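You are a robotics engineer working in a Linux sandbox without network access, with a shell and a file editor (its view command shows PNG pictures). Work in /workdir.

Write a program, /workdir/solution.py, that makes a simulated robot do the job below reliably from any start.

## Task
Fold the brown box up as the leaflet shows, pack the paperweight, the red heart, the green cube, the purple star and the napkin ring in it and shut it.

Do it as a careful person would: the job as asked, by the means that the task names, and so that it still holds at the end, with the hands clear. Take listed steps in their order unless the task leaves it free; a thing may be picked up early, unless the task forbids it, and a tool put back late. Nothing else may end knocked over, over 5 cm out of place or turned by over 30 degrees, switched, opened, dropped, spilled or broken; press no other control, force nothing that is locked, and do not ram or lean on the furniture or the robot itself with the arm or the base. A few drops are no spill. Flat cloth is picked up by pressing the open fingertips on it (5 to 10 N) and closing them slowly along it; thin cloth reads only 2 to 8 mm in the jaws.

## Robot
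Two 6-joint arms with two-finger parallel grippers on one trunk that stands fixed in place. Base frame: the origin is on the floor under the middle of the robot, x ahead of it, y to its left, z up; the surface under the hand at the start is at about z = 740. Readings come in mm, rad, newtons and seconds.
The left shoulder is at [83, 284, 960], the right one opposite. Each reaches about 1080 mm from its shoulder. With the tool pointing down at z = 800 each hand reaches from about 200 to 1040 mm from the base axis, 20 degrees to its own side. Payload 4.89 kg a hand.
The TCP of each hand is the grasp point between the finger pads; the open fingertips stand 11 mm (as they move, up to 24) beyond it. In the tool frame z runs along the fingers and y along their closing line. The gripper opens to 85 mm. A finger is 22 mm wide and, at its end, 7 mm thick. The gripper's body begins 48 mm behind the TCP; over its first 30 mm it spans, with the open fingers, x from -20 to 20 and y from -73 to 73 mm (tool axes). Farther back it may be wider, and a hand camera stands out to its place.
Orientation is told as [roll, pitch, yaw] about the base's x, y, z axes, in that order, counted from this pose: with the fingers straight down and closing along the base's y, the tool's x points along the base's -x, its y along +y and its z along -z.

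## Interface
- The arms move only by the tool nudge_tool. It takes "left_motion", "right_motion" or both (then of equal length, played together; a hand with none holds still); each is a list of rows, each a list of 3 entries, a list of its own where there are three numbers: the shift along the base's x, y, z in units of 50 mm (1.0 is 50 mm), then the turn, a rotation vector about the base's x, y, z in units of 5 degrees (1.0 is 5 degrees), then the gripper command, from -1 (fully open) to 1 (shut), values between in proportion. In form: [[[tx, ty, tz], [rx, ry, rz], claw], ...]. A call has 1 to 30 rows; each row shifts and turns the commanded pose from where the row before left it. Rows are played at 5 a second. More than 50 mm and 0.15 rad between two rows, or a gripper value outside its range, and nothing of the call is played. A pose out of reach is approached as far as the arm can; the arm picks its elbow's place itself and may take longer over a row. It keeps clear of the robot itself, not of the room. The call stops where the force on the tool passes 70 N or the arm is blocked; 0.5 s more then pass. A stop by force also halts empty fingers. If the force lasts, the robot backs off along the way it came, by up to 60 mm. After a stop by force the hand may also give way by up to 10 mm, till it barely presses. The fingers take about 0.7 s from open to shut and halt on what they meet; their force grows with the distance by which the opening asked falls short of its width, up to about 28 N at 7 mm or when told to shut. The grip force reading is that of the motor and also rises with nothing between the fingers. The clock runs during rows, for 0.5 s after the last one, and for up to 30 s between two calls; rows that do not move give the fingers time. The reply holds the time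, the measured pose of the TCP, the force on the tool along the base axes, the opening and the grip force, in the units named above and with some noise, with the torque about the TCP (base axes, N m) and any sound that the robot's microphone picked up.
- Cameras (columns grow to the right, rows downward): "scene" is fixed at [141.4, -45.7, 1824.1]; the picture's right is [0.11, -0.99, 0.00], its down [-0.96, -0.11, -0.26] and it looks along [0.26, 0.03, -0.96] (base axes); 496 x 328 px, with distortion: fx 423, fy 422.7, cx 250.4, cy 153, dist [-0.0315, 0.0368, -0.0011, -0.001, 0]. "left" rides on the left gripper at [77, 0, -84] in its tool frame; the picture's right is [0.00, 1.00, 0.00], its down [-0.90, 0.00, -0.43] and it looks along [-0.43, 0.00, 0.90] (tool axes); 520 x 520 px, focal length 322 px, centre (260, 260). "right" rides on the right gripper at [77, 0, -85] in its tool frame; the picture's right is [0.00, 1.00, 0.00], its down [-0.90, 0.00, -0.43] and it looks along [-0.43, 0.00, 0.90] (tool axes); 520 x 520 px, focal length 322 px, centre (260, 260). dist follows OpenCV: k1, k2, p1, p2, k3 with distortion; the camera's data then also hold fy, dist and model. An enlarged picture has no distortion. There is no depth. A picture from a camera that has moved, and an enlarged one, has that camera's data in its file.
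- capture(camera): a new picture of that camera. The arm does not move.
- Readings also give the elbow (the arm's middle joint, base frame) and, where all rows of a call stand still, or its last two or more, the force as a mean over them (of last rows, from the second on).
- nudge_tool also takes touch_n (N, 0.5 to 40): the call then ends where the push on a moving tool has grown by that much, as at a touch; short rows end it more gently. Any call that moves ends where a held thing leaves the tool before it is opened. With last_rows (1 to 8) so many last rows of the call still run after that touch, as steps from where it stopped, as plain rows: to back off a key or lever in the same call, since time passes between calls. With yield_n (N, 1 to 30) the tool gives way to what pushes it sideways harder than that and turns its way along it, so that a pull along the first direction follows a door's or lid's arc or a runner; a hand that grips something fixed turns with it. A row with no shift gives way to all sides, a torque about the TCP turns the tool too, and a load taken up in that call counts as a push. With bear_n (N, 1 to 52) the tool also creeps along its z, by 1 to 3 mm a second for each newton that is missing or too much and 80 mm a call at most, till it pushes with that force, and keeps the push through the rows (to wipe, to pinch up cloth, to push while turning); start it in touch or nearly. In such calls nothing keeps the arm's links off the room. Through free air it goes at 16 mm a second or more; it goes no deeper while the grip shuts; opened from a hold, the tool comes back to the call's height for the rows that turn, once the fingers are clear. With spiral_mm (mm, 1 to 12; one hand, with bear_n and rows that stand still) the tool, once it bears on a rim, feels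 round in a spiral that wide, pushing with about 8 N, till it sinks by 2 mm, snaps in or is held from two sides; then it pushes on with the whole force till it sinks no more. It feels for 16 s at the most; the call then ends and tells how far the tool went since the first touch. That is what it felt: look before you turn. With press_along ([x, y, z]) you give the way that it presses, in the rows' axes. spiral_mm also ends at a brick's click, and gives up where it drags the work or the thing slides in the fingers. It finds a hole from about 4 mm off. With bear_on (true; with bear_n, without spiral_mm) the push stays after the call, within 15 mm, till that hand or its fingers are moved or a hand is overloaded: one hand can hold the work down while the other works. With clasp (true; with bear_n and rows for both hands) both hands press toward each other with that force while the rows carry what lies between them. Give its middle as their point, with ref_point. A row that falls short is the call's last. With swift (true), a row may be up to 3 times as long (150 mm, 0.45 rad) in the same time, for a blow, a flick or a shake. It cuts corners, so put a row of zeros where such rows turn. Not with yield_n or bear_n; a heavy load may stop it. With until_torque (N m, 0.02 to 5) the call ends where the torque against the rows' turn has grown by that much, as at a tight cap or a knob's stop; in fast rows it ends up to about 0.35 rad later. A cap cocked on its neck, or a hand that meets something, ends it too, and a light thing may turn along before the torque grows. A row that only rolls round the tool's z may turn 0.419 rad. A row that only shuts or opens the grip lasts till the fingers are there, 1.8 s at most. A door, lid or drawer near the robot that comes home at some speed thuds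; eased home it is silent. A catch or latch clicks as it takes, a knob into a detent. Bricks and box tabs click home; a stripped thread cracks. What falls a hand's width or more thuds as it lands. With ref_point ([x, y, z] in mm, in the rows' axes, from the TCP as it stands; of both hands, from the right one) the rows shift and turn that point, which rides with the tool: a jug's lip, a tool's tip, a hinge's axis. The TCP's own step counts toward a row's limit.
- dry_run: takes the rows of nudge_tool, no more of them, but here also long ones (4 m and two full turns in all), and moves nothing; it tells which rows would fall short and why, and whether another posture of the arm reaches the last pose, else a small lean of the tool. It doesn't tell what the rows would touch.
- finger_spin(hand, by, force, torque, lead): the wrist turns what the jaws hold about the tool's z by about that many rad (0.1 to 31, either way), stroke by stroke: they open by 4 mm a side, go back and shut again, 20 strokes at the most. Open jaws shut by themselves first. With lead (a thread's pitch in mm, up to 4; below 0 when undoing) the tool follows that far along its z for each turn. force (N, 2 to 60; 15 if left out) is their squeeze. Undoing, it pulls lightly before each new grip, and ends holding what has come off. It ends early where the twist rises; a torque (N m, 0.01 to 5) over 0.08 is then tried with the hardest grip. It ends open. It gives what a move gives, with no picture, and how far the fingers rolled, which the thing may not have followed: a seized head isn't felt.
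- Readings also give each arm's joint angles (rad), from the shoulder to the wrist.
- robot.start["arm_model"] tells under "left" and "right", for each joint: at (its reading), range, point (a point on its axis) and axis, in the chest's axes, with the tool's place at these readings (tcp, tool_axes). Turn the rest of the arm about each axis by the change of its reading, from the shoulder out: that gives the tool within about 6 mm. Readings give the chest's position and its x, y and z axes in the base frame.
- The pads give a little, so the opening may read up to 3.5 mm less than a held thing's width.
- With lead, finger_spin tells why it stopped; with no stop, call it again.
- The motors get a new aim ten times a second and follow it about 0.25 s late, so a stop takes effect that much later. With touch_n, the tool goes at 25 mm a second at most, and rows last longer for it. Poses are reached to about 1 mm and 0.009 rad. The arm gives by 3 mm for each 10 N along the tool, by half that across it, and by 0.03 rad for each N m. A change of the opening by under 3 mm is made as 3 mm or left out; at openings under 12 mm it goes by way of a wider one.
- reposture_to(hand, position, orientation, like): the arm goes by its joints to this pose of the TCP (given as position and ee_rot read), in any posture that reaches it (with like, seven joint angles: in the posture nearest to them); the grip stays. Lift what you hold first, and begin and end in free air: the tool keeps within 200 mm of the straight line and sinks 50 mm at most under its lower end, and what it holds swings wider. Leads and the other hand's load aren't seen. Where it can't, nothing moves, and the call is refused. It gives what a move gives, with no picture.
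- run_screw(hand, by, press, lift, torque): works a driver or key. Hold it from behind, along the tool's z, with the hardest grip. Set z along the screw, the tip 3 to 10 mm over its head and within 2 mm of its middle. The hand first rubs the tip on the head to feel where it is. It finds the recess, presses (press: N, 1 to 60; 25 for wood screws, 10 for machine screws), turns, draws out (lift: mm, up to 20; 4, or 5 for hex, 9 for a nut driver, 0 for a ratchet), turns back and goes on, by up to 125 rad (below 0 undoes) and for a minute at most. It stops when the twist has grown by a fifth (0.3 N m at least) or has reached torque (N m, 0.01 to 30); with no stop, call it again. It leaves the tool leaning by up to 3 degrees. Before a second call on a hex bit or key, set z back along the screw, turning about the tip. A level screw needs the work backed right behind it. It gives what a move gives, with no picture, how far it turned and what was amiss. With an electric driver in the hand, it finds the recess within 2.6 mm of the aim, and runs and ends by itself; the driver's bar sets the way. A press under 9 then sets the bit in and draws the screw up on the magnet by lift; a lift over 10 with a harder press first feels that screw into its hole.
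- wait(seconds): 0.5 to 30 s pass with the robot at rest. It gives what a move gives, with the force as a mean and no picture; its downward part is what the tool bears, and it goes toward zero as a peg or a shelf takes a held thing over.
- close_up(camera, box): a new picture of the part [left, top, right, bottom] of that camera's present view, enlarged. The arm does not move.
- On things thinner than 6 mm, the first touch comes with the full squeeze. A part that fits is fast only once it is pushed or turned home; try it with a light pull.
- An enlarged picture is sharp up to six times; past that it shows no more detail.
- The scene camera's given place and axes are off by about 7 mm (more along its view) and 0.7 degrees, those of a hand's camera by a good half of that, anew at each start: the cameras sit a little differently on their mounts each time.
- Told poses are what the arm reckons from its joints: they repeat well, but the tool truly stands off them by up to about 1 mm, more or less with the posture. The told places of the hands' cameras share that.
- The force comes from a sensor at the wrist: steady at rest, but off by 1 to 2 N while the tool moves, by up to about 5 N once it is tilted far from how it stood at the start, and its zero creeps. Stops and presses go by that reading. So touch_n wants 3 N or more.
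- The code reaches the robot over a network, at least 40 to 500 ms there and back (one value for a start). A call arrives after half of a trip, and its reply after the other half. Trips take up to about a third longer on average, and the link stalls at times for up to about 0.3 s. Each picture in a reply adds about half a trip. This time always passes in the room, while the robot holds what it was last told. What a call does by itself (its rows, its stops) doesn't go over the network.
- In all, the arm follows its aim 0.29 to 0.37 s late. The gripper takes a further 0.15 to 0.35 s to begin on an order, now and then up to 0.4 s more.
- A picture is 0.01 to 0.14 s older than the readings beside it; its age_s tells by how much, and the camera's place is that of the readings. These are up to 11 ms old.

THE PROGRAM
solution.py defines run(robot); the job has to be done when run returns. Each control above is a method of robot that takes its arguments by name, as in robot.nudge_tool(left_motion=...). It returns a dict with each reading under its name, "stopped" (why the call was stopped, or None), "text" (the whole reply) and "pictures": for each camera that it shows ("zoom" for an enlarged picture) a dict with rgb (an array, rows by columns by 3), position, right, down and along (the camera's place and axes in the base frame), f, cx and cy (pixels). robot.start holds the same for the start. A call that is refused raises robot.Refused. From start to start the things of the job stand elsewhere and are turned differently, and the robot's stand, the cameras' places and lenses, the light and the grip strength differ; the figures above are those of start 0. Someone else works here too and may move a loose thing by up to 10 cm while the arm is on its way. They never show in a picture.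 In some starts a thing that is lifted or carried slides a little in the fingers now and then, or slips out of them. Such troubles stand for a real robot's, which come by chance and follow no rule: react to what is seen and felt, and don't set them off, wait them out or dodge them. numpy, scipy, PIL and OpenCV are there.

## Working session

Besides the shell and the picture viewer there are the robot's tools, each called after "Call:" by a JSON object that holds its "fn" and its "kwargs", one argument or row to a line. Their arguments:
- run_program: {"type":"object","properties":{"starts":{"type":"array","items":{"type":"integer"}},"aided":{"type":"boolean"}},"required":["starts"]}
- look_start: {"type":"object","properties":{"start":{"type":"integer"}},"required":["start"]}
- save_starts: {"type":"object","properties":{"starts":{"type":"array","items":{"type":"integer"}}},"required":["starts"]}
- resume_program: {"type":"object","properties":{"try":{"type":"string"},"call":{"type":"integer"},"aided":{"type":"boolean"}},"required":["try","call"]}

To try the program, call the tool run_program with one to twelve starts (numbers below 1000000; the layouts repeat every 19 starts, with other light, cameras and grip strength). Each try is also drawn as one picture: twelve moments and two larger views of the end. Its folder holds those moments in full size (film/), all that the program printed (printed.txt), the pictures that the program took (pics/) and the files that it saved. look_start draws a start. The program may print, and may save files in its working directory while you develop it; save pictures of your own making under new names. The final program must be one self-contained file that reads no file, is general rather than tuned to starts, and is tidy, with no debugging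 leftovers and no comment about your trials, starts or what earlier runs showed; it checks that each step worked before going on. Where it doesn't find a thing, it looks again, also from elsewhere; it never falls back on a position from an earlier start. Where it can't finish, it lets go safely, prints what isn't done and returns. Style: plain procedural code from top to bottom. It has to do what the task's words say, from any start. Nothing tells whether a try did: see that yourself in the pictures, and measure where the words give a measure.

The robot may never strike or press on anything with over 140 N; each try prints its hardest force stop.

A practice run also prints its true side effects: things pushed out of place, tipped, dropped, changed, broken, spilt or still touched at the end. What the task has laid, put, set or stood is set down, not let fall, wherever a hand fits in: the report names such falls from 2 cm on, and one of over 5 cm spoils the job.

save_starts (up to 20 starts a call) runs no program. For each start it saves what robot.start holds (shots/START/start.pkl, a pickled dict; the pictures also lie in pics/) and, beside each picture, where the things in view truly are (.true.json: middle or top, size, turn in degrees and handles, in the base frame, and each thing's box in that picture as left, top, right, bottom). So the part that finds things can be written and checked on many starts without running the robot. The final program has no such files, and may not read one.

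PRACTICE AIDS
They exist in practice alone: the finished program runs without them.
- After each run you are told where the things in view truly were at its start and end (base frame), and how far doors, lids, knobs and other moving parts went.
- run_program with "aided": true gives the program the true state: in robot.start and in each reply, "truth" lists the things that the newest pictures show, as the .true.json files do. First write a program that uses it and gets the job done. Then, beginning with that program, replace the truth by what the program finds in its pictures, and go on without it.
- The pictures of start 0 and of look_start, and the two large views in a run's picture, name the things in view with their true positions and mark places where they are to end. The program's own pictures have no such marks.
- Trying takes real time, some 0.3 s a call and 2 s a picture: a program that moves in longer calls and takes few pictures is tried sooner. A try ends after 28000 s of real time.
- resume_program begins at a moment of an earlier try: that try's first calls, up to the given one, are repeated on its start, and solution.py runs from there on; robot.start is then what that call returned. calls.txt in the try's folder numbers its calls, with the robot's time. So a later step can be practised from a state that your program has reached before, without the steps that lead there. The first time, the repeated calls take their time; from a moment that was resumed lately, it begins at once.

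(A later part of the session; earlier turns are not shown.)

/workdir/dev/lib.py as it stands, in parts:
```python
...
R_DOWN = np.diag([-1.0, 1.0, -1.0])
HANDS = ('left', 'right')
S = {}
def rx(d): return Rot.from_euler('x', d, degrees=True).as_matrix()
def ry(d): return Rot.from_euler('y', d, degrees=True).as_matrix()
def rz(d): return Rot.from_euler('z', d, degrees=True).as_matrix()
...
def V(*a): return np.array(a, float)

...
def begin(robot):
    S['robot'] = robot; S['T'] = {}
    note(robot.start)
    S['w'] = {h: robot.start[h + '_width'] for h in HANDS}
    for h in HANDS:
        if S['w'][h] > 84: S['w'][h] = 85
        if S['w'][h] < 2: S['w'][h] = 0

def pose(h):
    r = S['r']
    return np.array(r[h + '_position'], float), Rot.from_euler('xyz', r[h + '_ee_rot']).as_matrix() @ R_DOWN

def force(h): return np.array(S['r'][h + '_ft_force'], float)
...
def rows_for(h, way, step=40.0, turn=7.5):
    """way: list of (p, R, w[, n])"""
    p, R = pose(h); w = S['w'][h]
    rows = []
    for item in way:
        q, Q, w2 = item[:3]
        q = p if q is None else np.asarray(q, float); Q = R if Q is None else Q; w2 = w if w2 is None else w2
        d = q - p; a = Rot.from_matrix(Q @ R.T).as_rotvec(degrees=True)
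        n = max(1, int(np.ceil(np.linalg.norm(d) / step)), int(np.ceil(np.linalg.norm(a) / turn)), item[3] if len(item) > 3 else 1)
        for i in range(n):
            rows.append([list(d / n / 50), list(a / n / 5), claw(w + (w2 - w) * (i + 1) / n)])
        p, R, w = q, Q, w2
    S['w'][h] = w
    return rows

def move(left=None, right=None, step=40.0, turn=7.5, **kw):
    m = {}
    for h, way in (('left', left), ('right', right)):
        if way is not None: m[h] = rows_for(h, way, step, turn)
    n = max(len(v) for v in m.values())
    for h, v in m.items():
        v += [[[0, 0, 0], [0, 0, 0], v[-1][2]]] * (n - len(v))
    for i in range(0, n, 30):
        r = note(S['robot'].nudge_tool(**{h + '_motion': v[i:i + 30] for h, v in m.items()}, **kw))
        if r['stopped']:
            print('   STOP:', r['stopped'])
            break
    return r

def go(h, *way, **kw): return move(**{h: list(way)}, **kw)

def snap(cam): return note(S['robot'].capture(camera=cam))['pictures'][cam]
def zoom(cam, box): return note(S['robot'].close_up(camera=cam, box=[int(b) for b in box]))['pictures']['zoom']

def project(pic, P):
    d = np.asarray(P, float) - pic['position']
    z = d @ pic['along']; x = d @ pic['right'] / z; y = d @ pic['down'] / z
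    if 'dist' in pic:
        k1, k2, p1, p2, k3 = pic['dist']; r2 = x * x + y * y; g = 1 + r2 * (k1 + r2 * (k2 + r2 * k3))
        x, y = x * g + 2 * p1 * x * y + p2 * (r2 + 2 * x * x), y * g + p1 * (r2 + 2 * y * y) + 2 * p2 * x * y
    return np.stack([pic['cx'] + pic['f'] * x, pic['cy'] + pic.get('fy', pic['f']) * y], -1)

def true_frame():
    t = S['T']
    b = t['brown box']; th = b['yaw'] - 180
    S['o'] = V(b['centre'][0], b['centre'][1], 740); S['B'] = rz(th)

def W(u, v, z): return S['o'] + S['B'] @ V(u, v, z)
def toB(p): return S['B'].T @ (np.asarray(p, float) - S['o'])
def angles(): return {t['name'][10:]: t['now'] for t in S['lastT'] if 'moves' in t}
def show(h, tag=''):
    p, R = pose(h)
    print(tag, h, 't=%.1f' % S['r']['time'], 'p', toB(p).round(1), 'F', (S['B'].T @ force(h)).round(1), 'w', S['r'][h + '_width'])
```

View /workdir/view/ortho.png

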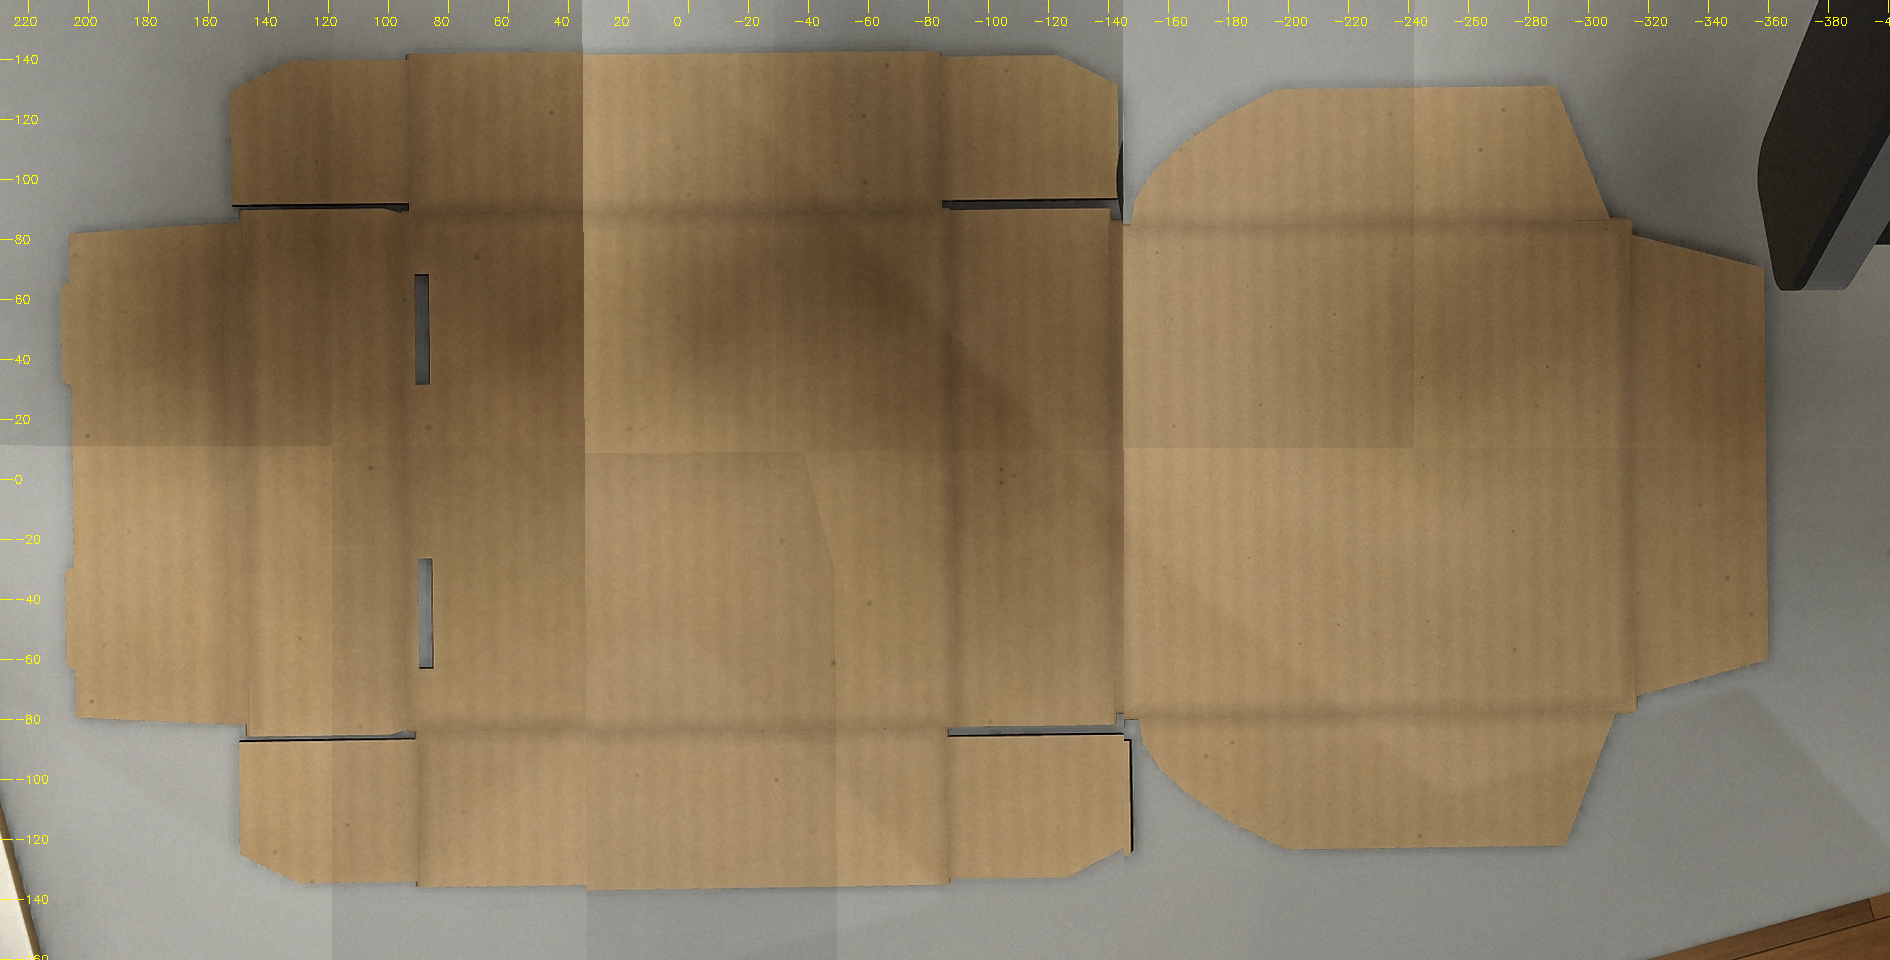

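```bash
cd /workdir
cat >> dev/lib.py <<'EOF'

def tip_len(w): return 11.0 + np.sqrt(57.5 ** 2 - (w / 2 - 5.7) ** 2) - 44.1
def tool(yaw, pitch=0.0, roll=0.0):
    """box-frame orientation: yaw about z; pitch about tool y (tip toward -x tool for +), roll about tool x"""
    return S['B'] @ rz(yaw) @ R_DOWN @ ry(-pitch) @ rx(roll)
def at(uvz, R, w=0.0, off=(0, 0)):
    """way point that puts the tip point (off in tool x, y) at uvz"""
    return (W(*uvz) - R @ V(off[0], off[1], tip_len(w)), R, w)
def tipB(h, off=(0, 0)):
    p, R = pose(h); return toB(p + R @ V(off[0], off[1], tip_len(S['w'][h])))
def rel(h, du, dv, dz, n=1, w=None): return (pose(h)[0] + S['B'] @ V(du, dv, dz), None, w, n)
STILL = (None, None, None, 3)
def look(tag='', size=300, c=(0, -30, 30)):
    sc = S['robot'].start['pictures'].get('scene') or S.get('sc') or snap('scene')
    S['sc'] = sc
    q = project(sc, W(*c)); k = size / 2 * sc['f'] / np.linalg.norm(W(*c) - sc['position'])
    box = [max(0, q[0] - 1.5 * k), max(0, q[1] - k), min(496, q[0] + 1.5 * k), min(328, q[1] + k)]
    im = zoom('scene', box)['rgb'][..., ::-1].copy()
    cv2.putText(im, tag, (4, 16), 0, 0.55, (0, 255, 255), 2)
    S['n'] = S.get('n', 0) + 1
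    cv2.imwrite('look_%03d.png' % S['n'], im)
def ang(tag=''):
    snap('right')
    b = S['T']['brown box']
    print(tag, 'box', toB(b['centre']).round(0), b['yaw'], b['tilt'], {k: v for k, v in angles().items() if abs(v) > 0.5})
EOF
cat > dev/sheet.py <<'EOF'
import sys,glob,cv2,numpy as np
d=sorted(glob.glob('/workdir/runs/*'))[-1] if len(sys.argv)<2 or sys.argv[1]=='-' else glob.glob('/workdir/runs/%s*'%sys.argv[1])[0]
fs=sorted(glob.glob(d+'/look_*.png'))
if len(sys.argv)>2: fs=[fs[i] for i in eval(sys.argv[2])]
ims=[cv2.resize(cv2.imread(f),(496,328)) for f in fs]
nc=3 if len(ims)>4 else 2
while len(ims)%nc: ims.append(ims[0]*0)
cv2.imwrite('/workdir/view/s.png',np.vstack([np.hstack(ims[i:i+nc]) for i in range(0,len(ims),nc)]))
print(d,len(fs))
EOF
cat > dev/e2.py <<'EOF'

def run(robot):
    begin(robot); true_frame()
    RL = tool(-90, 20); RR = tool(0)
    move(left=[at((30, 50, 200), RL), at((30, 50, 15), RL)], right=[at((-148, -30, 200), RR, 0, (-11, 0)), at((-148, -30, 10), RR, 0, (-11, 0))])
    go('left', rel('left', 0, 0, -20, 10), touch_n=4); show('left'); print(tipB('left'))
    r = go('left', STILL, bear_n=20, bear_on=True); show('left'); print(tipB('left'))
    go('right', rel('right', 0, 0, -15, 10), touch_n=3); show('right'); print(tipB('right'))
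    go('right', STILL); show('right'); print(tipB('right'))
    go('right', rel('right', 0, 0, 1.0), STILL); show('right'); print(tipB('right'))
    go('right', rel('right', 12, 0, 0, 12), touch_n=4); show('right'); print(tipB('right', (-11, 0)))
    go('right', STILL); show('right'); c = tipB('right', (-11, 0)); print(c)
    look('touch'); ang()
    for du, dz in [(0.3, 2), (0.6, 4), (1, 7), (2, 11), (4, 16), (10, 20), (20, 25), (35, 30), (52, 35)]:
        go('right', at(c + V(du, 0, dz), RR, 0, (-11, 0)) + (2,), STILL); show('right', str((du, dz))); ang()
    look('90')
    for a in (90, 105, 120, 135, 150):
        way = [at((-86.5 - 40 * np.cos(np.radians(b)) - 1.3 * np.sin(np.radians(b)), -30, 1.3 + 40 * np.sin(np.radians(b)) - 1.3 * np.cos(np.radians(b))), RR, 0, (-11, 0)) for b in np.arange(90, a + 1, 7.5)]
        go('right', *way, STILL); show('right', str(a)); ang('held')
        if a in (120, 150): look(str(a))
        go('right', *way[::-1], at((-145, -30, 35), RR, 0, (-11, 0)) + (4,), STILL); show('right'); ang('free')
    robot.wait(seconds=20); ang('later'); look('end')
EOF
cat dev/lib.py dev/e2.py > solution.py
```

```text
(no output)
```

Call:
{"fn": "run_program", "kwargs": {
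  "starts": [3],
  "aided": true
}}

```text
start 3: the program ran to its end; ended at 103 s after 54 calls; force stops 0; side effects: box is still touched; picture: runs/004_start3/film.png
truly, at the start (base frame, mm): brown box middle [436.0, -164.0, 741.0], turned -172.0 degrees; paperweight middle [517.0, 177.0, 757.0], turned 46.0 degrees; brown box inside top [436.0, -166.0, 743.0], turned -172.0 degrees; red heart middle [433.0, 152.0, 757.0], turned 57.0 degrees; green cube middle [453.0, 238.0, 762.0], turned 68.0 degrees; purple star middle [366.0, 214.0, 757.0], turned 79.0 degrees; napkin ring middle [389.0, 299.0, 759.0], turned 90.0 degrees; teal t-shirt middle [707.0, 518.0, 786.0], its own corners (two of the hem, then the upper outer ends) [[712.0, 546.0, 786.0], [614.0, 508.0, 741.0], [690.0, 544.0, 741.0], [780.0, 399.0, 741.0]], the middle of its top edge [695.0, 489.0, 747.0], 12% lying open; brown box left side middle [548.0, -149.0, 741.0], turned to 0.0 degrees (shut 90.0, open 0.0); brown box left back ear middle [564.0, -265.0, 741.0], turned to 0.0 degrees (shut 90.0, open 0.0); brown box back wall middle [452.0, -281.0, 741.0], turned to -0.0 degrees (shut 90.0, open 0.0); brown box left front ear middle [532.0, -32.0, 741.0], turned to -0.0 degrees (shut 90.0, open 0.0); box leaflet middle [791.0, -82.0, 873.0], turned -93.0 degrees; brown box front wall middle [420.0, -47.0, 741.0], turned to -0.0 degrees (shut 90.0, open 0.0); brown box wall top middle [415.0, -18.0, 741.0], turned to -0.0 degrees (shut 90.0, open 0.0); brown box right side middle [324.0, -180.0, 741.0], turned to 0.0 degrees (shut 90.0, open 0.0)
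truly, at the end (base frame, mm): brown box middle [438.0, -167.0, 741.0], turned -172.0 degrees; paperweight middle [517.0, 177.0, 757.0], turned 46.0 degrees; brown box inside top [438.0, -168.0, 743.0], turned -172.0 degrees; red heart middle [433.0, 152.0, 757.0], turned 57.0 degrees; green cube middle [453.0, 238.0, 762.0], turned 68.0 degrees; brown box front wall middle [421.0, -50.0, 742.0], turned to 0.0 degrees (shut 90.0, open 0.0); brown box right side middle [326.0, -182.0, 742.0], turned to 1.1 degrees (shut 90.0, open 0.0); brown box wall top middle [417.0, -20.0, 742.0], turned to -0.0 degrees (shut 90.0, open 0.0); brown box left front ear middle [533.0, -35.0, 742.0], turned to 0.0 degrees (shut 90.0, open 0.0); brown box left side middle [550.0, -151.0, 741.0], turned to 0.0 degrees (shut 90.0, open 0.0); brown box right back ear middle [342.0, -299.0, 742.0], turned to 0.0 degrees (shut 90.0, open 0.0); brown box inner wall middle [413.0, 9.0, 742.0], turned to -0.0 degrees (shut 90.0, open 0.0); brown box right front ear middle [310.0, -66.0, 742.0], turned to -0.0 degrees (shut 90.0, open 0.0); brown box back wall middle [454.0, -284.0, 741.0], turned to 0.0 degrees (shut 90.0, open 0.0); brown box left back ear middle [566.0, -268.0, 742.0], turned to 0.0 degrees (shut 90.0, open 0.0); brown box right lid wing middle [368.0, -413.0, 742.0], turned to 0.0 degrees (shut 90.0, open 0.0)
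truly, parts that move: brown box left side turns from 90 (shut) to 0 (open) degrees: 0 at the start, 0 to 0 on the way, 0 at the end; brown box left back ear turns from 90 (shut) to 0 (open) degrees: 0 at the start, 0 to 0 on the way, 0 at the end; brown box back wall turns from 90 (shut) to 0 (open) degrees: -0 at the start, -0 to -0 on the way, 0 at the end; brown box left front ear turns from 90 (shut) to 0 (open) degrees: -0 at the start, -0 to -0 on the way, 0 at the end; brown box front wall turns from 90 (shut) to 0 (open) degrees: -0 at the start, -0 to -0 on the way, 0 at the end; brown box wall top turns from 90 (shut) to 0 (open) degrees: -0 at the start, -0 to -0 on the way, -0 at the end; brown box right side turns from 90 (shut) to 0 (open) degrees: 0 at the start, 0 to 1.2 on the way, 1.1 at the end; brown box right back ear turns from 90 (shut) to 0 (open) degrees: 0 at the start, 0 to 0 on the way, 0 at the end
ght t=18.4 p [-149.3  -30.4   25.2] F [-0.1 -0.2  0.1] w 0.0
[-138.26238731  -30.48554981    1.09427953]
 right t=20.0 p [-149.4  -30.4   25.2] F [-0.  -0.1  0.1] w 0.0
[-138.36141411  -30.4716325     1.09427953]
 box [ 1. -2.  1.] -172.0 0 {}
(0.3, 2) right t=23.0 p [-149.3  -30.7   26.3] F [-2.2 -0.1 -0.1] w 0.0
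 box [ 1. -2.  1.] -172.0 0 {}
(0.6, 4) right t=25.6 p [-147.9  -29.6   30.2] F [-0.  -0.2 -0.1] w 0.0
 box [ 1. -2.  1.] -172.0 0 {'right side': 1.2}
(1, 7) right t=28.1 p [-149.1  -30.8   31.5] F [ 0.2  0.1 -0.2] w 0.0
 box [ 1. -2.  1.] -172.0 0 {'right side': 1.2}
(2, 11) right t=30.5 p [-147.2  -30.7   37. ] F [ 0.3  0.1 -0.2] w 0.0
 box [ 1. -2.  1.] -172.0 0 {'right side': 1.2}
(4, 16) right t=33.0 p [-145.3  -30.1   41.3] F [ 0.2 -0.  -0.3] w 0.0
 box [ 1. -2.  1.] -172.0 0 {'right side': 1.2}
(10, 20) right t=35.5 p [-139.   -30.7   44.8] F [ 0.3 -0.1 -0.3] w 0.0
 box [ 1. -2.  1.] -172.0 0 {'right side': 1.2}
(20, 25) right t=38.1 p [-129.4  -30.7   50.1] F [-0.1  0.   0. ] w 0.0
 box [ 1. -2.  1.] -172.0 0 {'right side': 1.2}
(35, 30) right t=40.7 p [-114.6  -30.5   55.6] F [-0.2  0.   0.1] w 0.0
 box [ 1. -2.  1.] -172.0 0 {'right side': 1.2}
(52, 35) right t=43.2 p [-97.1 -30.2  59.8] F [-0.4  0.1 -0.3] w 0.0
 box [ 1. -2.  1.] -172.0 0 {'right side': 1.2}
90 right t=46.1 p [-98.9 -30.3  65.9] F [-0.1 -0.1 -0.5] w 0.0
held box [ 2. -2.  1.] -172.0 0 {'right side': 1.1}
 right t=49.2 p [-156.3  -29.7   58.5] F [0.3 0.1 0.2] w 0.0
free box [ 2. -2.  1.] -172.0 0 {'right side': 1.1}
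105 right t=52.1 p [-88.3 -30.   64.4] F [-0.3  0.1 -0.3] w 0.0
held box [ 2. -2.  1.] -172.0 0 {'right side': 1.1}
 right t=55.6 p [-155.6  -30.1   59.4] F [0.3 0.3 0.2] w 0.0
free box [ 2. -2.  1.] -172.0 0 {'right side': 1.1}
120 right t=59.0 p [-79.5 -30.6  60.4] F [-0.1  0.3  0.3] w 0.0
held box [ 2. -3.  1.] -172.0 0 {'right side': 1.1}
 right t=63.4 p [-155.8  -29.    58.7] F [ 0.3 -0.   0. ] w 0.0
free box [ 2. -3.  1.] -172.0 0 {'right side': 1.1}
135 right t=67.1 p [-70.  -30.1  55.6] F [-0.5 -0.1  0.2] w 0.0
held box [ 2. -3.  1.] -172.0 0 {'right side': 1.1}
 right t=71.4 p [-156.2  -29.8   58.4] F [0.5 0.2 0.2] w 0.0
free box [ 2. -3.  1.] -172.0 0 {'right side': 1.1}
150 right t=75.5 p [-63.9 -30.3  47. ] F [-0.3 -0.2  0.7] w 0.0
held box [ 2. -3.  1.] -172.0 0 {'right side': 1.1}
 right t=80.8 p [-155.9  -30.3   58.8] F [0.4 0.  0. ] w 0.0
free box [ 2. -3.  1.] -172.0 0 {'right side': 1.1}
later box [ 2. -3.  1.] -172.0 0 {'right side': 1.1}
```

```bash
cd /workdir; cat $(ls -d runs/* | tail -1)/printed.txt; python3 dev/sheet.py
```

```text
   STOP: stopped in row 7 (left hand): the force on the tool changed by as much as was asked; the commanded pose now lies on the row's line, as far along as the tool got
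 left t=7.1 p [30.  58.2 29.9] F [-1.5  0.   2.2] w 0.0
[30.04031561 49.99086219  7.2206928 ]
 left t=8.8 p [30.8 56.8 29.1] F [-3.8  6.7 17.1] w 0.0
[30.8978804  48.63247233  6.3963264 ]
   STOP: stopped in row 9 (right hand): the force on the tool changed by as much as was asked; the commanded pose now lies on the row's line, as far along as the tool got
 right t=11.4 p [-160.   -29.5   24.1] F [ 0.7 -0.1  0.7] w 0.0
[-1.59965856e+02 -2.95726295e+01 -1.67325218e-02]
 right t=13.0 p [-160.2  -29.7   24. ] F [-0.1  0.   1.9] w 0.0
[-1.60191744e+02 -2.97428485e+01 -1.16732522e-01]
 right t=14.8 p [-159.8  -30.    24.9] F [-0.1 -0.3  0.1] w 0.0
[-159.81327239  -30.0956374     0.78327954]
   STOP: stopped in row 12 (right hand): the force on the tool changed by as much as was asked; the commanded pose now lies on the row's line, as far along as the tool got
 right t=18.4 p [-149.3  -30.4   25.2] F [-0.1 -0.2  0.1] w 0.0
[-138.26238731  -30.48554981    1.09427953]
 right t=20.0 p [-149.4  -30.4   25.2] F [-0.  -0.1  0.1] w 0.0
[-138.36141411  -30.4716325     1.09427953]
 box [ 1. -2.  1.] -172.0 0 {}
(0.3, 2) right t=23.0 p [-149.3  -30.7   26.3] F [-2.2 -0.1 -0.1] w 0.0
 box [ 1. -2.  1.] -172.0 0 {}
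(0.6, 4) right t=25.6 p [-147.9  -29.6   30.2] F [-0.  -0.2 -0.1] w 0.0
 box [ 1. -2.  1.] -172.0 0 {'right side': 1.2}
(1, 7) right t=28.1 p [-149.1  -30.8   31.5] F [ 0.2  0.1 -0.2] w 0.0
 box [ 1. -2.  1.] -172.0 0 {'right side': 1.2}
(2, 11) right t=30.5 p [-147.2  -30.7   37. ] F [ 0.3  0.1 -0.2] w 0.0
 box [ 1. -2.  1.] -172.0 0 {'right side': 1.2}
(4, 16) right t=33.0 p [-145.3  -30.1   41.3] F [ 0.2 -0.  -0.3] w 0.0
 box [ 1. -2.  1.] -172.0 0 {'right side': 1.2}
(10, 20) right t=35.5 p [-139.   -30.7   44.8] F [ 0.3 -0.1 -0.3] w 0.0
 box [ 1. -2.  1.] -172.0 0 {'right side': 1.2}
(20, 25) right t=38.1 p [-129.4  -30.7   50.1] F [-0.1  0.   0. ] w 0.0
 box [ 1. -2.  1.] -172.0 0 {'right side': 1.2}
(35, 30) right t=40.7 p [-114.6  -30.5   55.6] F [-0.2  0.   0.1] w 0.0
 box [ 1. -2.  1.] -172.0 0 {'right side': 1.2}
(52, 35) right t=43.2 p [-97.1 -30.2  59.8] F [-0.4  0.1 -0.3] w 0.0
 box [ 1. -2.  1.] -172.0 0 {'right side': 1.2}
90 right t=46.1 p [-98.9 -30.3  65.9] F [-0.1 -0.1 -0.5] w 0.0
held box [ 2. -2.  1.] -172.0 0 {'right side': 1.1}
 right t=49.2 p [-156.3  -29.7   58.5] F [0.3 0.1 0.2] w 0.0
free box [ 2. -2.  1.] -172.0 0 {'right side': 1.1}
105 right t=52.1 p [-88.3 -30.   64.4] F [-0.3  0.1 -0.3] w 0.0
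held box [ 2. -2.  1.] -172.0 0 {'right side': 1.1}
 right t=55.6 p [-155.6  -30.1   59.4] F [0.3 0.3 0.2] w 0.0
free box [ 2. -2.  1.] -172.0 0 {'right side': 1.1}
120 right t=59.0 p [-79.5 -30.6  60.4] F [-0.1  0.3  0.3] w 0.0
held box [ 2. -3.  1.] -172.0 0 {'right side': 1.1}
 right t=63.4 p [-155.8  -29.    58.7] F [ 0.3 -0.   0. ] w 0.0
free box [ 2. -3.  1.] -172.0 0 {'right side': 1.1}
135 right t=67.1 p [-70.  -30.1  55.6] F [-0.5 -0.1  0.2] w 0.0
held box [ 2. -3.  1.] -172.0 0 {'right side': 1.1}
 right t=71.4 p [-156.2  -29.8   58.4] F [0.5 0.2 0.2] w 0.0
free box [ 2. -3.  1.] -172.0 0 {'right side': 1.1}
150 right t=75.5 p [-63.9 -30.3  47. ] F [-0.3 -0.2  0.7] w 0.0
held box [ 2. -3.  1.] -172.0 0 {'right side': 1.1}
 right t=80.8 p [-155.9  -30.3   58.8] F [0.4 0.  0. ] w 0.0
free box [ 2. -3.  1.] -172.0 0 {'right side': 1.1}
later box [ 2. -3.  1.] -172.0 0 {'right side': 1.1}
/workdir/runs/004_start3 5
```

View /workdir/view/s.png

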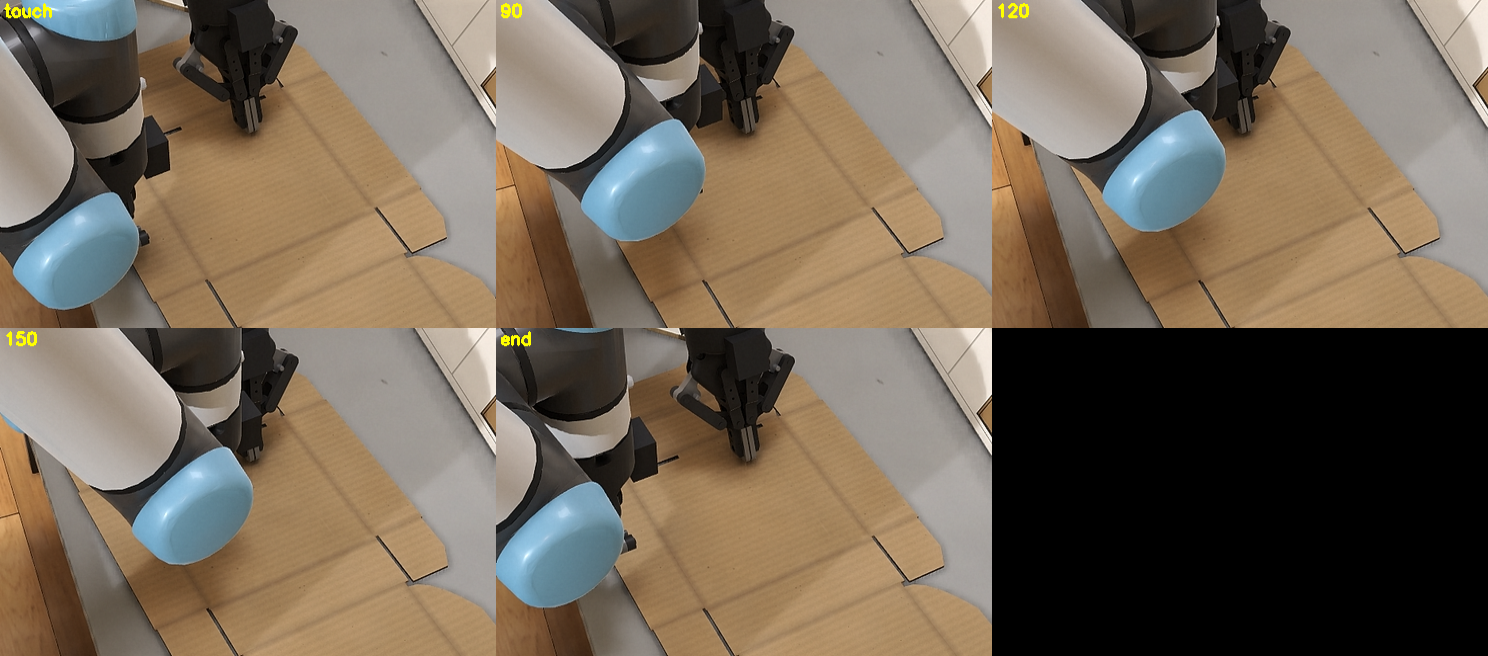

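```bash
cd /workdir; python3 - <<'EOF'
s=open('dev/lib.py').read()
s=s.replace("""    for h in HANDS:
        if S['w'][h] > 84""","""    S['cmd'] = {h: pose(h) for h in HANDS}
    for h in HANDS:
        if S['w'][h] > 84""")
s=s.replace("p, R = pose(h); w = S['w'][h]\n    rows","p, R = S['cmd'][h]; w = S['w'][h]\n    rows")
s=s.replace("    S['w'][h] = w\n    return rows","    S['w'][h] = w; S['cmd'][h] = (p, R)\n    return rows")
s=s.replace("""            print('   STOP:', r['stopped'])
            break
    return r""","""            if 'as much as was asked' not in r['stopped']: print('   STOP:', r['stopped'])
            break
    if r['stopped'] or 'bear_n' in kw or 'yield_n' in kw:
        for h in m: S['cmd'][h] = pose(h)
    return r""")
s=s.replace("return (pose(h)[0] + S['B'] @ V(du, dv, dz), None, w, n)","return (S['cmd'][h][0] + S['B'] @ V(du, dv, dz), None, w, n)")
s=s.replace("""    print(tag, h, 't=%.1f' % S['r']['time'], 'p', toB(p).round(1), 'F', (S['B'].T @ force(h)).round(1), 'w', S['r'][h + '_width'])""",
"""    print(tag, h[0], 'tip', fmt(tipB(h)), 'err', fmt(S['B'].T @ (p - S['cmd'][h][0])), 'F', fmt(S['B'].T @ force(h)), 'w', S['r'][h + '_width'])
def fmt(v): return '(' + ' '.join('%.1f' % x for x in v) + ')'""")
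s=s.replace("""print(tag, 'box', toB(b['centre']).round(0), b['yaw'], b['tilt'], {k: v for k, v in angles().items() if abs(v) > 0.5})""",
"""print(tag, 'box', *toB(b['centre']).round(0).astype(int), int(b['yaw']), b['tilt'], '|', *['%s=%.0f' % (''.join(x[0] for x in k.split()).upper(), v) for k, v in sorted(angles().items()) if abs(v) > 1.5])""")
open('dev/lib.py','w').write(s)
EOF
cat > dev/e2.py <<'EOF'

def run(robot):
    begin(robot); true_frame()
    RL = tool(-90, 20); RR = tool(0)
    move(left=[at((30, 50, 200), RL), at((30, 50, 15), RL)], right=[at((-148, -30, 200), RR, 0, (-11, 0)), at((-148, -30, 10), RR, 0, (-11, 0))])
    go('left', rel('left', 0, 0, -20, 10), touch_n=4)
    r = go('left', STILL, bear_n=25, bear_on=True, press_along=[0, 0, -1]); show('left')
    go('right', rel('right', 0, 0, -15, 10), touch_n=3); show('right')
    go('right', rel('right', 0, 0, 0.5), STILL); show('right')
    go('right', rel('right', 14, 0, 0, 14), touch_n=4); show('right')
    U = list(S['B'][:, 0])
    r = go('right', STILL, bear_n=8, press_along=U); show('right'); print(r['text'].split('left_position')[0], r['text'].split('chest axes')[1])
    ang()
    for i in range(3):
        r = go('right', rel('right', 0, 0, 3, 4), bear_n=8, press_along=U); show('right'); ang()
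    look('lift', c=(-80, -30, 0))
    z = tipB('right')[2]
    for a in (60, 90, 105, 120, 135, 150):
        way = [at((-86.5 - 40 * np.cos(np.radians(b)) - 1.3 * np.sin(np.radians(b)), -30, 1.3 + 40 * np.sin(np.radians(b)) - 1.3 * np.cos(np.radians(b))), RR, 0, (-11, 0)) for b in np.arange(30, a + 1, 7.5)]
        go('right', *way, STILL); show('right', str(a)); ang('held')
        go('right', *way[::-1], at((-145, -30, 15), RR, 0, (-11, 0)) + (4,), STILL); ang('free')
    robot.wait(seconds=20); ang('later'); look('end')
EOF
cat dev/lib.py dev/e2.py > solution.py
```

```text
(no output)
```

Call:
{"fn": "run_program", "kwargs": {
  "starts": [3],
  "aided": true
}}

```text
start 3: the program ran to its end; ended at 106 s after 42 calls; force stops 0; side effects: box is still touched; picture: runs/005_start3/film.png
truly, at the start (base frame, mm): brown box middle [436.0, -164.0, 741.0], turned -172.0 degrees; paperweight middle [517.0, 177.0, 757.0], turned 46.0 degrees; brown box inside top [436.0, -166.0, 743.0], turned -172.0 degrees; red heart middle [433.0, 152.0, 757.0], turned 57.0 degrees; green cube middle [453.0, 238.0, 762.0], turned 68.0 degrees; purple star middle [366.0, 214.0, 757.0], turned 79.0 degrees; napkin ring middle [389.0, 299.0, 759.0], turned 90.0 degrees; teal t-shirt middle [707.0, 518.0, 786.0], its own corners (two of the hem, then the upper outer ends) [[712.0, 546.0, 786.0], [614.0, 508.0, 741.0], [690.0, 544.0, 741.0], [780.0, 399.0, 741.0]], the middle of its top edge [695.0, 489.0, 747.0], 12% lying open; brown box left side middle [548.0, -149.0, 741.0], turned to 0.0 degrees (shut 90.0, open 0.0); brown box left back ear middle [564.0, -265.0, 741.0], turned to 0.0 degrees (shut 90.0, open 0.0); brown box back wall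 middle [452.0, -281.0, 741.0], turned to -0.0 degrees (shut 90.0, open 0.0); brown box left front ear middle [532.0, -32.0, 741.0], turned to -0.0 degrees (shut 90.0, open 0.0); box leaflet middle [791.0, -82.0, 873.0], turned -93.0 degrees; brown box front wall middle [420.0, -47.0, 741.0], turned to -0.0 degrees (shut 90.0, open 0.0); brown box wall top middle [415.0, -18.0, 741.0], turned to -0.0 degrees (shut 90.0, open 0.0); brown box right side middle [324.0, -180.0, 741.0], turned to 0.0 degrees (shut 90.0, open 0.0)
truly, at the end (base frame, mm): brown box middle [439.0, -165.0, 741.0], turned -171.0 degrees; paperweight middle [517.0, 177.0, 757.0], turned 46.0 degrees; brown box inside top [439.0, -167.0, 743.0], turned -171.0 degrees; red heart middle [433.0, 152.0, 757.0], turned 57.0 degrees; green cube middle [453.0, 238.0, 762.0], turned 68.0 degrees; brown box right side middle [327.0, -182.0, 742.0], turned to 0.2 degrees (shut 90.0, open 0.0); brown box front wall middle [421.0, -48.0, 742.0], turned to 0.0 degrees (shut 90.0, open 0.0); brown box wall top middle [417.0, -19.0, 742.0], turned to -0.0 degrees (shut 90.0, open 0.0); brown box left front ear middle [533.0, -32.0, 742.0], turned to 0.0 degrees (shut 90.0, open 0.0); brown box left side middle [551.0, -148.0, 741.0], turned to 0.0 degrees (shut 90.0, open 0.0); brown box right back ear middle [345.0, -298.0, 742.0], turned to 0.0 degrees (shut 90.0, open 0.0); brown box inner wall middle [412.0, 10.0, 742.0], turned to -0.0 degrees (shut 90.0, open 0.0); brown box right front ear middle [310.0, -66.0, 742.0], turned to 0.0 degrees (shut 90.0, open 0.0); brown box back wall middle [457.0, -282.0, 741.0], turned to 0.0 degrees (shut 90.0, open 0.0); brown box left back ear middle [568.0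, -264.0, 742.0], turned to 0.0 degrees (shut 90.0, open 0.0); brown box right lid wing middle [372.0, -413.0, 742.0], turned to -0.0 degrees (shut 90.0, open 0.0)
truly, parts that move: brown box left side turns from 90 (shut) to 0 (open) degrees: 0 at the start, 0 to 0 on the way, 0 at the end; brown box left back ear turns from 90 (shut) to 0 (open) degrees: 0 at the start, 0 to 0 on the way, 0 at the end; brown box back wall turns from 90 (shut) to 0 (open) degrees: -0 at the start, -0 to -0 on the way, 0 at the end; brown box left front ear turns from 90 (shut) to 0 (open) degrees: -0 at the start, -0 to -0 on the way, 0 at the end; brown box front wall turns from 90 (shut) to 0 (open) degrees: -0 at the start, -0 to -0 on the way, 0 at the end; brown box wall top turns from 90 (shut) to 0 (open) degrees: -0 at the start, -0 to -0 on the way, -0 at the end; brown box right side turns from 90 (shut) to 0 (open) degrees: 0 at the start, 0 to 4.7 on the way, 0.2 at the end; brown box right back ear turns from 90 (shut) to 0 (open) degrees: 0 at the start, 0 to 0 on the way, 0 at the end
 l tip (30.0 50.1 6.4) err (0.0 0.0 0.0) F (-5.4 3.9 23.7) w 0.0
 r tip (-160.6 -29.5 -0.1) err (0.0 0.0 0.0) F (0.6 -0.1 0.1) w 0.0
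 r tip (-160.2 -29.6 0.1) err (0.4 -0.2 -0.3) F (0.0 -0.4 0.4) w 0.0
 r tip (-149.7 -30.1 0.4) err (0.0 0.0 0.0) F (0.1 -0.3 0.1) w 0.0
 r tip (-148.5 -30.8 0.6) err (0.0 0.0 0.0) F (-8.8 -2.4 1.9) w 0.0
time: 18.3
 : [[1.0, 0.0, 0.0006], [0.0, 1.0, -0.0001], [-0.0006, 0.0001, 1.0]]
 box 2 -1 1 -172 0 |
 r tip (-148.0 -31.1 2.4) err (0.0 0.0 0.0) F (-6.8 -3.3 -0.6) w 0.0
 box 2 -1 1 -172 0 | RS=2
 r tip (-147.5 -30.8 5.2) err (0.0 0.0 0.0) F (-5.9 -2.1 -1.4) w 0.0
 box 2 -1 1 -172 0 | RS=5
 r tip (-143.3 -30.5 10.4) err (0.0 0.0 0.0) F (0.1 0.1 0.1) w 0.0
 box 3 -1 1 -171 0 |
60 r tip (-118.6 -29.9 34.9) err (0.0 0.1 -0.4) F (-0.4 -0.4 -0.3) w 0.0
held box 3 -1 1 -171 0 |
free box 3 -1 1 -171 0 |
90 r tip (-99.1 -29.9 40.9) err (-0.3 0.1 -0.4) F (0.0 0.1 -0.1) w 0.0
held box 3 -1 1 -171 0 |
free box 3 -1 1 -171 0 |
105 r tip (-88.2 -29.3 39.6) err (0.2 0.8 -0.7) F (-0.1 -0.1 -0.1) w 0.0
held box 3 -1 1 -171 0 |
free box 3 -1 1 -171 0 |
120 r tip (-78.2 -30.1 36.2) err (0.4 -0.0 -0.4) F (-0.2 -0.1 -0.1) w 0.0
held box 3 -1 1 -171 0 |
free box 3 -1 1 -171 0 |
135 r tip (-69.6 -29.8 30.0) err (0.5 0.2 -0.5) F (-0.4 -0.1 0.0) w 0.0
held box 3 -1 1 -171 0 |
free box 3 -1 1 -171 0 |
150 r tip (-63.2 -30.1 21.5) err (0.3 -0.1 -0.9) F (-0.1 0.1 0.5) w 0.0
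held box 3 -1 1 -171 0 |
free box 3 -1 1 -171 0 |
later box 3 -1 1 -171 0 |
```

```bash
cd /workdir; cat > dev/e2.py <<'EOF'

def run(robot):
    begin(robot); true_frame()
    RL = tool(-90, 20); RR = tool(0)
    move(left=[at((30, 50, 200), RL), at((30, 50, 15), RL)], right=[at((-148, -30, 200), RR, 0, (-11, 0)), at((-148, -30, 10), RR, 0, (-11, 0))])
    go('left', rel('left', 0, 0, -20, 10), touch_n=4)
    r = go('left', STILL, bear_n=30, bear_on=True, press_along=[0, 0, -1]); show('left')
    go('right', rel('right', 0, 0, -15, 10), touch_n=3); show('right')
    go('right', rel('right', 14, 0, 0, 14), touch_n=6); show('right')
    U = list(S['B'][:, 0])
    r = go('right', STILL, bear_n=14, press_along=U); show('right')
    def near(tag):
        p = snap('left'); q = project(p, W(*tipB('right')))
        im = zoom('left', [q[0] - 60, max(0, q[1] - 60), q[0] + 60, max(0, q[1] - 60) + 120])['rgb']
    p0 = S['cmd']['right'][0]
    way = [(p0 + S['B'] @ V(53 * (1 - np.cos(a)), 0, 53 * np.sin(a)), None, None) for a in np.radians(np.arange(3, 25, 3))]
    go('right', *way, STILL); show('right'); ang()
    look('lift', c=(-80, -30, 0))
    if angles().get('right side', 0) < 10: return
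    for a in (60, 90, 105, 120, 135, 150):
        way = [at((-86.5 - 40 * np.cos(np.radians(b)) - 1.3 * np.sin(np.radians(b)), -30, 1.3 + 40 * np.sin(np.radians(b)) - 1.3 * np.cos(np.radians(b))), RR, 0, (-11, 0)) for b in np.arange(30, a + 1, 7.5)]
        go('right', *way, STILL); show('right', str(a)); ang('held')
        go('right', *way[::-1], at((-145, -30, 12), RR, 0, (-11, 0)) + (4,), STILL); ang('free')
    robot.wait(seconds=20); ang('later'); look('end')
EOF
cat dev/lib.py dev/e2.py > solution.py
```

```text
(no output)
```

Call:
{"fn": "run_program", "kwargs": {
  "starts": [3],
  "aided": true
}}

```text
start 3: the program ran to its end; ended at 19 s after 9 calls; force stops 1, the hardest at 70 N; side effects: box is still touched; picture: runs/006_start3/film.png
truly, at the start (base frame, mm): brown box middle [436.0, -164.0, 741.0], turned -172.0 degrees; paperweight middle [517.0, 177.0, 757.0], turned 46.0 degrees; brown box inside top [436.0, -166.0, 743.0], turned -172.0 degrees; red heart middle [433.0, 152.0, 757.0], turned 57.0 degrees; green cube middle [453.0, 238.0, 762.0], turned 68.0 degrees; purple star middle [366.0, 214.0, 757.0], turned 79.0 degrees; napkin ring middle [389.0, 299.0, 759.0], turned 90.0 degrees; teal t-shirt middle [707.0, 518.0, 786.0], its own corners (two of the hem, then the upper outer ends) [[712.0, 546.0, 786.0], [614.0, 508.0, 741.0], [690.0, 544.0, 741.0], [780.0, 399.0, 741.0]], the middle of its top edge [695.0, 489.0, 747.0], 12% lying open; brown box left side middle [548.0, -149.0, 741.0], turned to 0.0 degrees (shut 90.0, open 0.0); brown box left back ear middle [564.0, -265.0, 741.0], turned to 0.0 degrees (shut 90.0, open 0.0); brown box back wall middle [452.0, -281.0, 741.0], turned to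 -0.0 degrees (shut 90.0, open 0.0); brown box left front ear middle [532.0, -32.0, 741.0], turned to -0.0 degrees (shut 90.0, open 0.0); box leaflet middle [791.0, -82.0, 873.0], turned -93.0 degrees; brown box front wall middle [420.0, -47.0, 741.0], turned to -0.0 degrees (shut 90.0, open 0.0); brown box wall top middle [415.0, -18.0, 741.0], turned to -0.0 degrees (shut 90.0, open 0.0); brown box right side middle [324.0, -180.0, 741.0], turned to 0.0 degrees (shut 90.0, open 0.0)
truly, at the end (base frame, mm): brown box middle [436.0, -164.0, 741.0], turned -172.0 degrees; paperweight middle [517.0, 177.0, 757.0], turned 46.0 degrees; brown box inside top [436.0, -166.0, 743.0], turned -172.0 degrees; red heart middle [433.0, 152.0, 757.0], turned 57.0 degrees; green cube middle [453.0, 238.0, 762.0], turned 68.0 degrees; napkin ring middle [389.0, 299.0, 759.0], turned 90.0 degrees; brown box right side middle [324.0, -180.0, 742.0], turned to 0.0 degrees (shut 90.0, open 0.0); brown box front wall middle [420.0, -47.0, 742.0], turned to 0.0 degrees (shut 90.0, open 0.0); brown box wall top middle [416.0, -18.0, 742.0], turned to -0.0 degrees (shut 90.0, open 0.0); brown box right back ear middle [341.0, -296.0, 742.0], turned to 0.0 degrees (shut 90.0, open 0.0); brown box left front ear middle [532.0, -32.0, 742.0], turned to 0.0 degrees (shut 90.0, open 0.0); brown box left side middle [548.0, -149.0, 742.0], turned to 0.0 degrees (shut 90.0, open 0.0); brown box inner wall middle [412.0, 12.0, 742.0], turned to -0.0 degrees (shut 90.0, open 0.0); brown box right front ear middle [308.0, -64.0, 742.0], turned to 0.0 degrees (shut 90.0, open 0.0); brown box back wall middle [453.0, -281.0, 741.0], turned to 0.0 degrees (shut 90.0, open 0.0); brown box left back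 ear middle [564.0, -265.0, 742.0], turned to 0.0 degrees (shut 90.0, open 0.0)
truly, parts that move: brown box left side turns from 90 (shut) to 0 (open) degrees: 0 at the start, 0 to 0 on the way, 0 at the end; brown box left back ear turns from 90 (shut) to 0 (open) degrees: 0 at the start, 0 to 0 on the way, 0 at the end; brown box back wall turns from 90 (shut) to 0 (open) degrees: -0 at the start, -0 to -0 on the way, 0 at the end; brown box left front ear turns from 90 (shut) to 0 (open) degrees: -0 at the start, -0 to -0 on the way, 0 at the end; brown box front wall turns from 90 (shut) to 0 (open) degrees: -0 at the start, -0 to -0 on the way, 0 at the end; brown box wall top turns from 90 (shut) to 0 (open) degrees: -0 at the start, -0 to -0 on the way, -0 at the end; brown box right side turns from 90 (shut) to 0 (open) degrees: 0 at the start, 0 to 0 on the way, 0 at the end; brown box right back ear turns from 90 (shut) to 0 (open) degrees: 0 at the start, 0 to 0 on the way, 0 at the end
 l tip (30.0 50.1 6.4) err (0.0 0.0 0.0) F (-6.3 4.7 28.5) w 0.0
 r tip (-160.4 -29.5 -0.1) err (0.0 0.0 0.0) F (0.5 0.2 0.3) w 0.0
 r tip (-158.2 -29.4 0.2) err (0.0 0.0 0.0) F (0.1 -0.2 0.0) w 0.0
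   STOP: stopped in row 3 (right hand): the force on the tool passed its limit at 70 N (the readings are from after the stop); the commanded pose is now the measured one
 r tip (-151.1 -30.2 0.1) err (0.0 0.0 0.0) F (0.3 -0.2 0.4) w 0.0
 r tip (-146.0 -30.7 21.3) err (0.5 -0.5 -0.4) F (0.3 -0.3 -0.4) w 0.0
 box 0 0 1 -172 0 |
```

```bash
cd /workdir; python3 - <<'EOF'
s=open('dev/e2.py').read()
s=s.replace("""    go('right', rel('right', 14, 0, 0, 14), touch_n=6); show('right')
""","""    go('right', rel('right', 0, 0, 0.6), rel('right', 6, 0, 0.6), STILL); show('right')
    go('right', rel('right', 8, 0, 0, 14), touch_n=6); show('right')
    if tipB('right')[0] < -152: return
""")
open('dev/e2.py','w').write(s)
EOF
cat dev/lib.py dev/e2.py > solution.py
```

```text
(no output)
```

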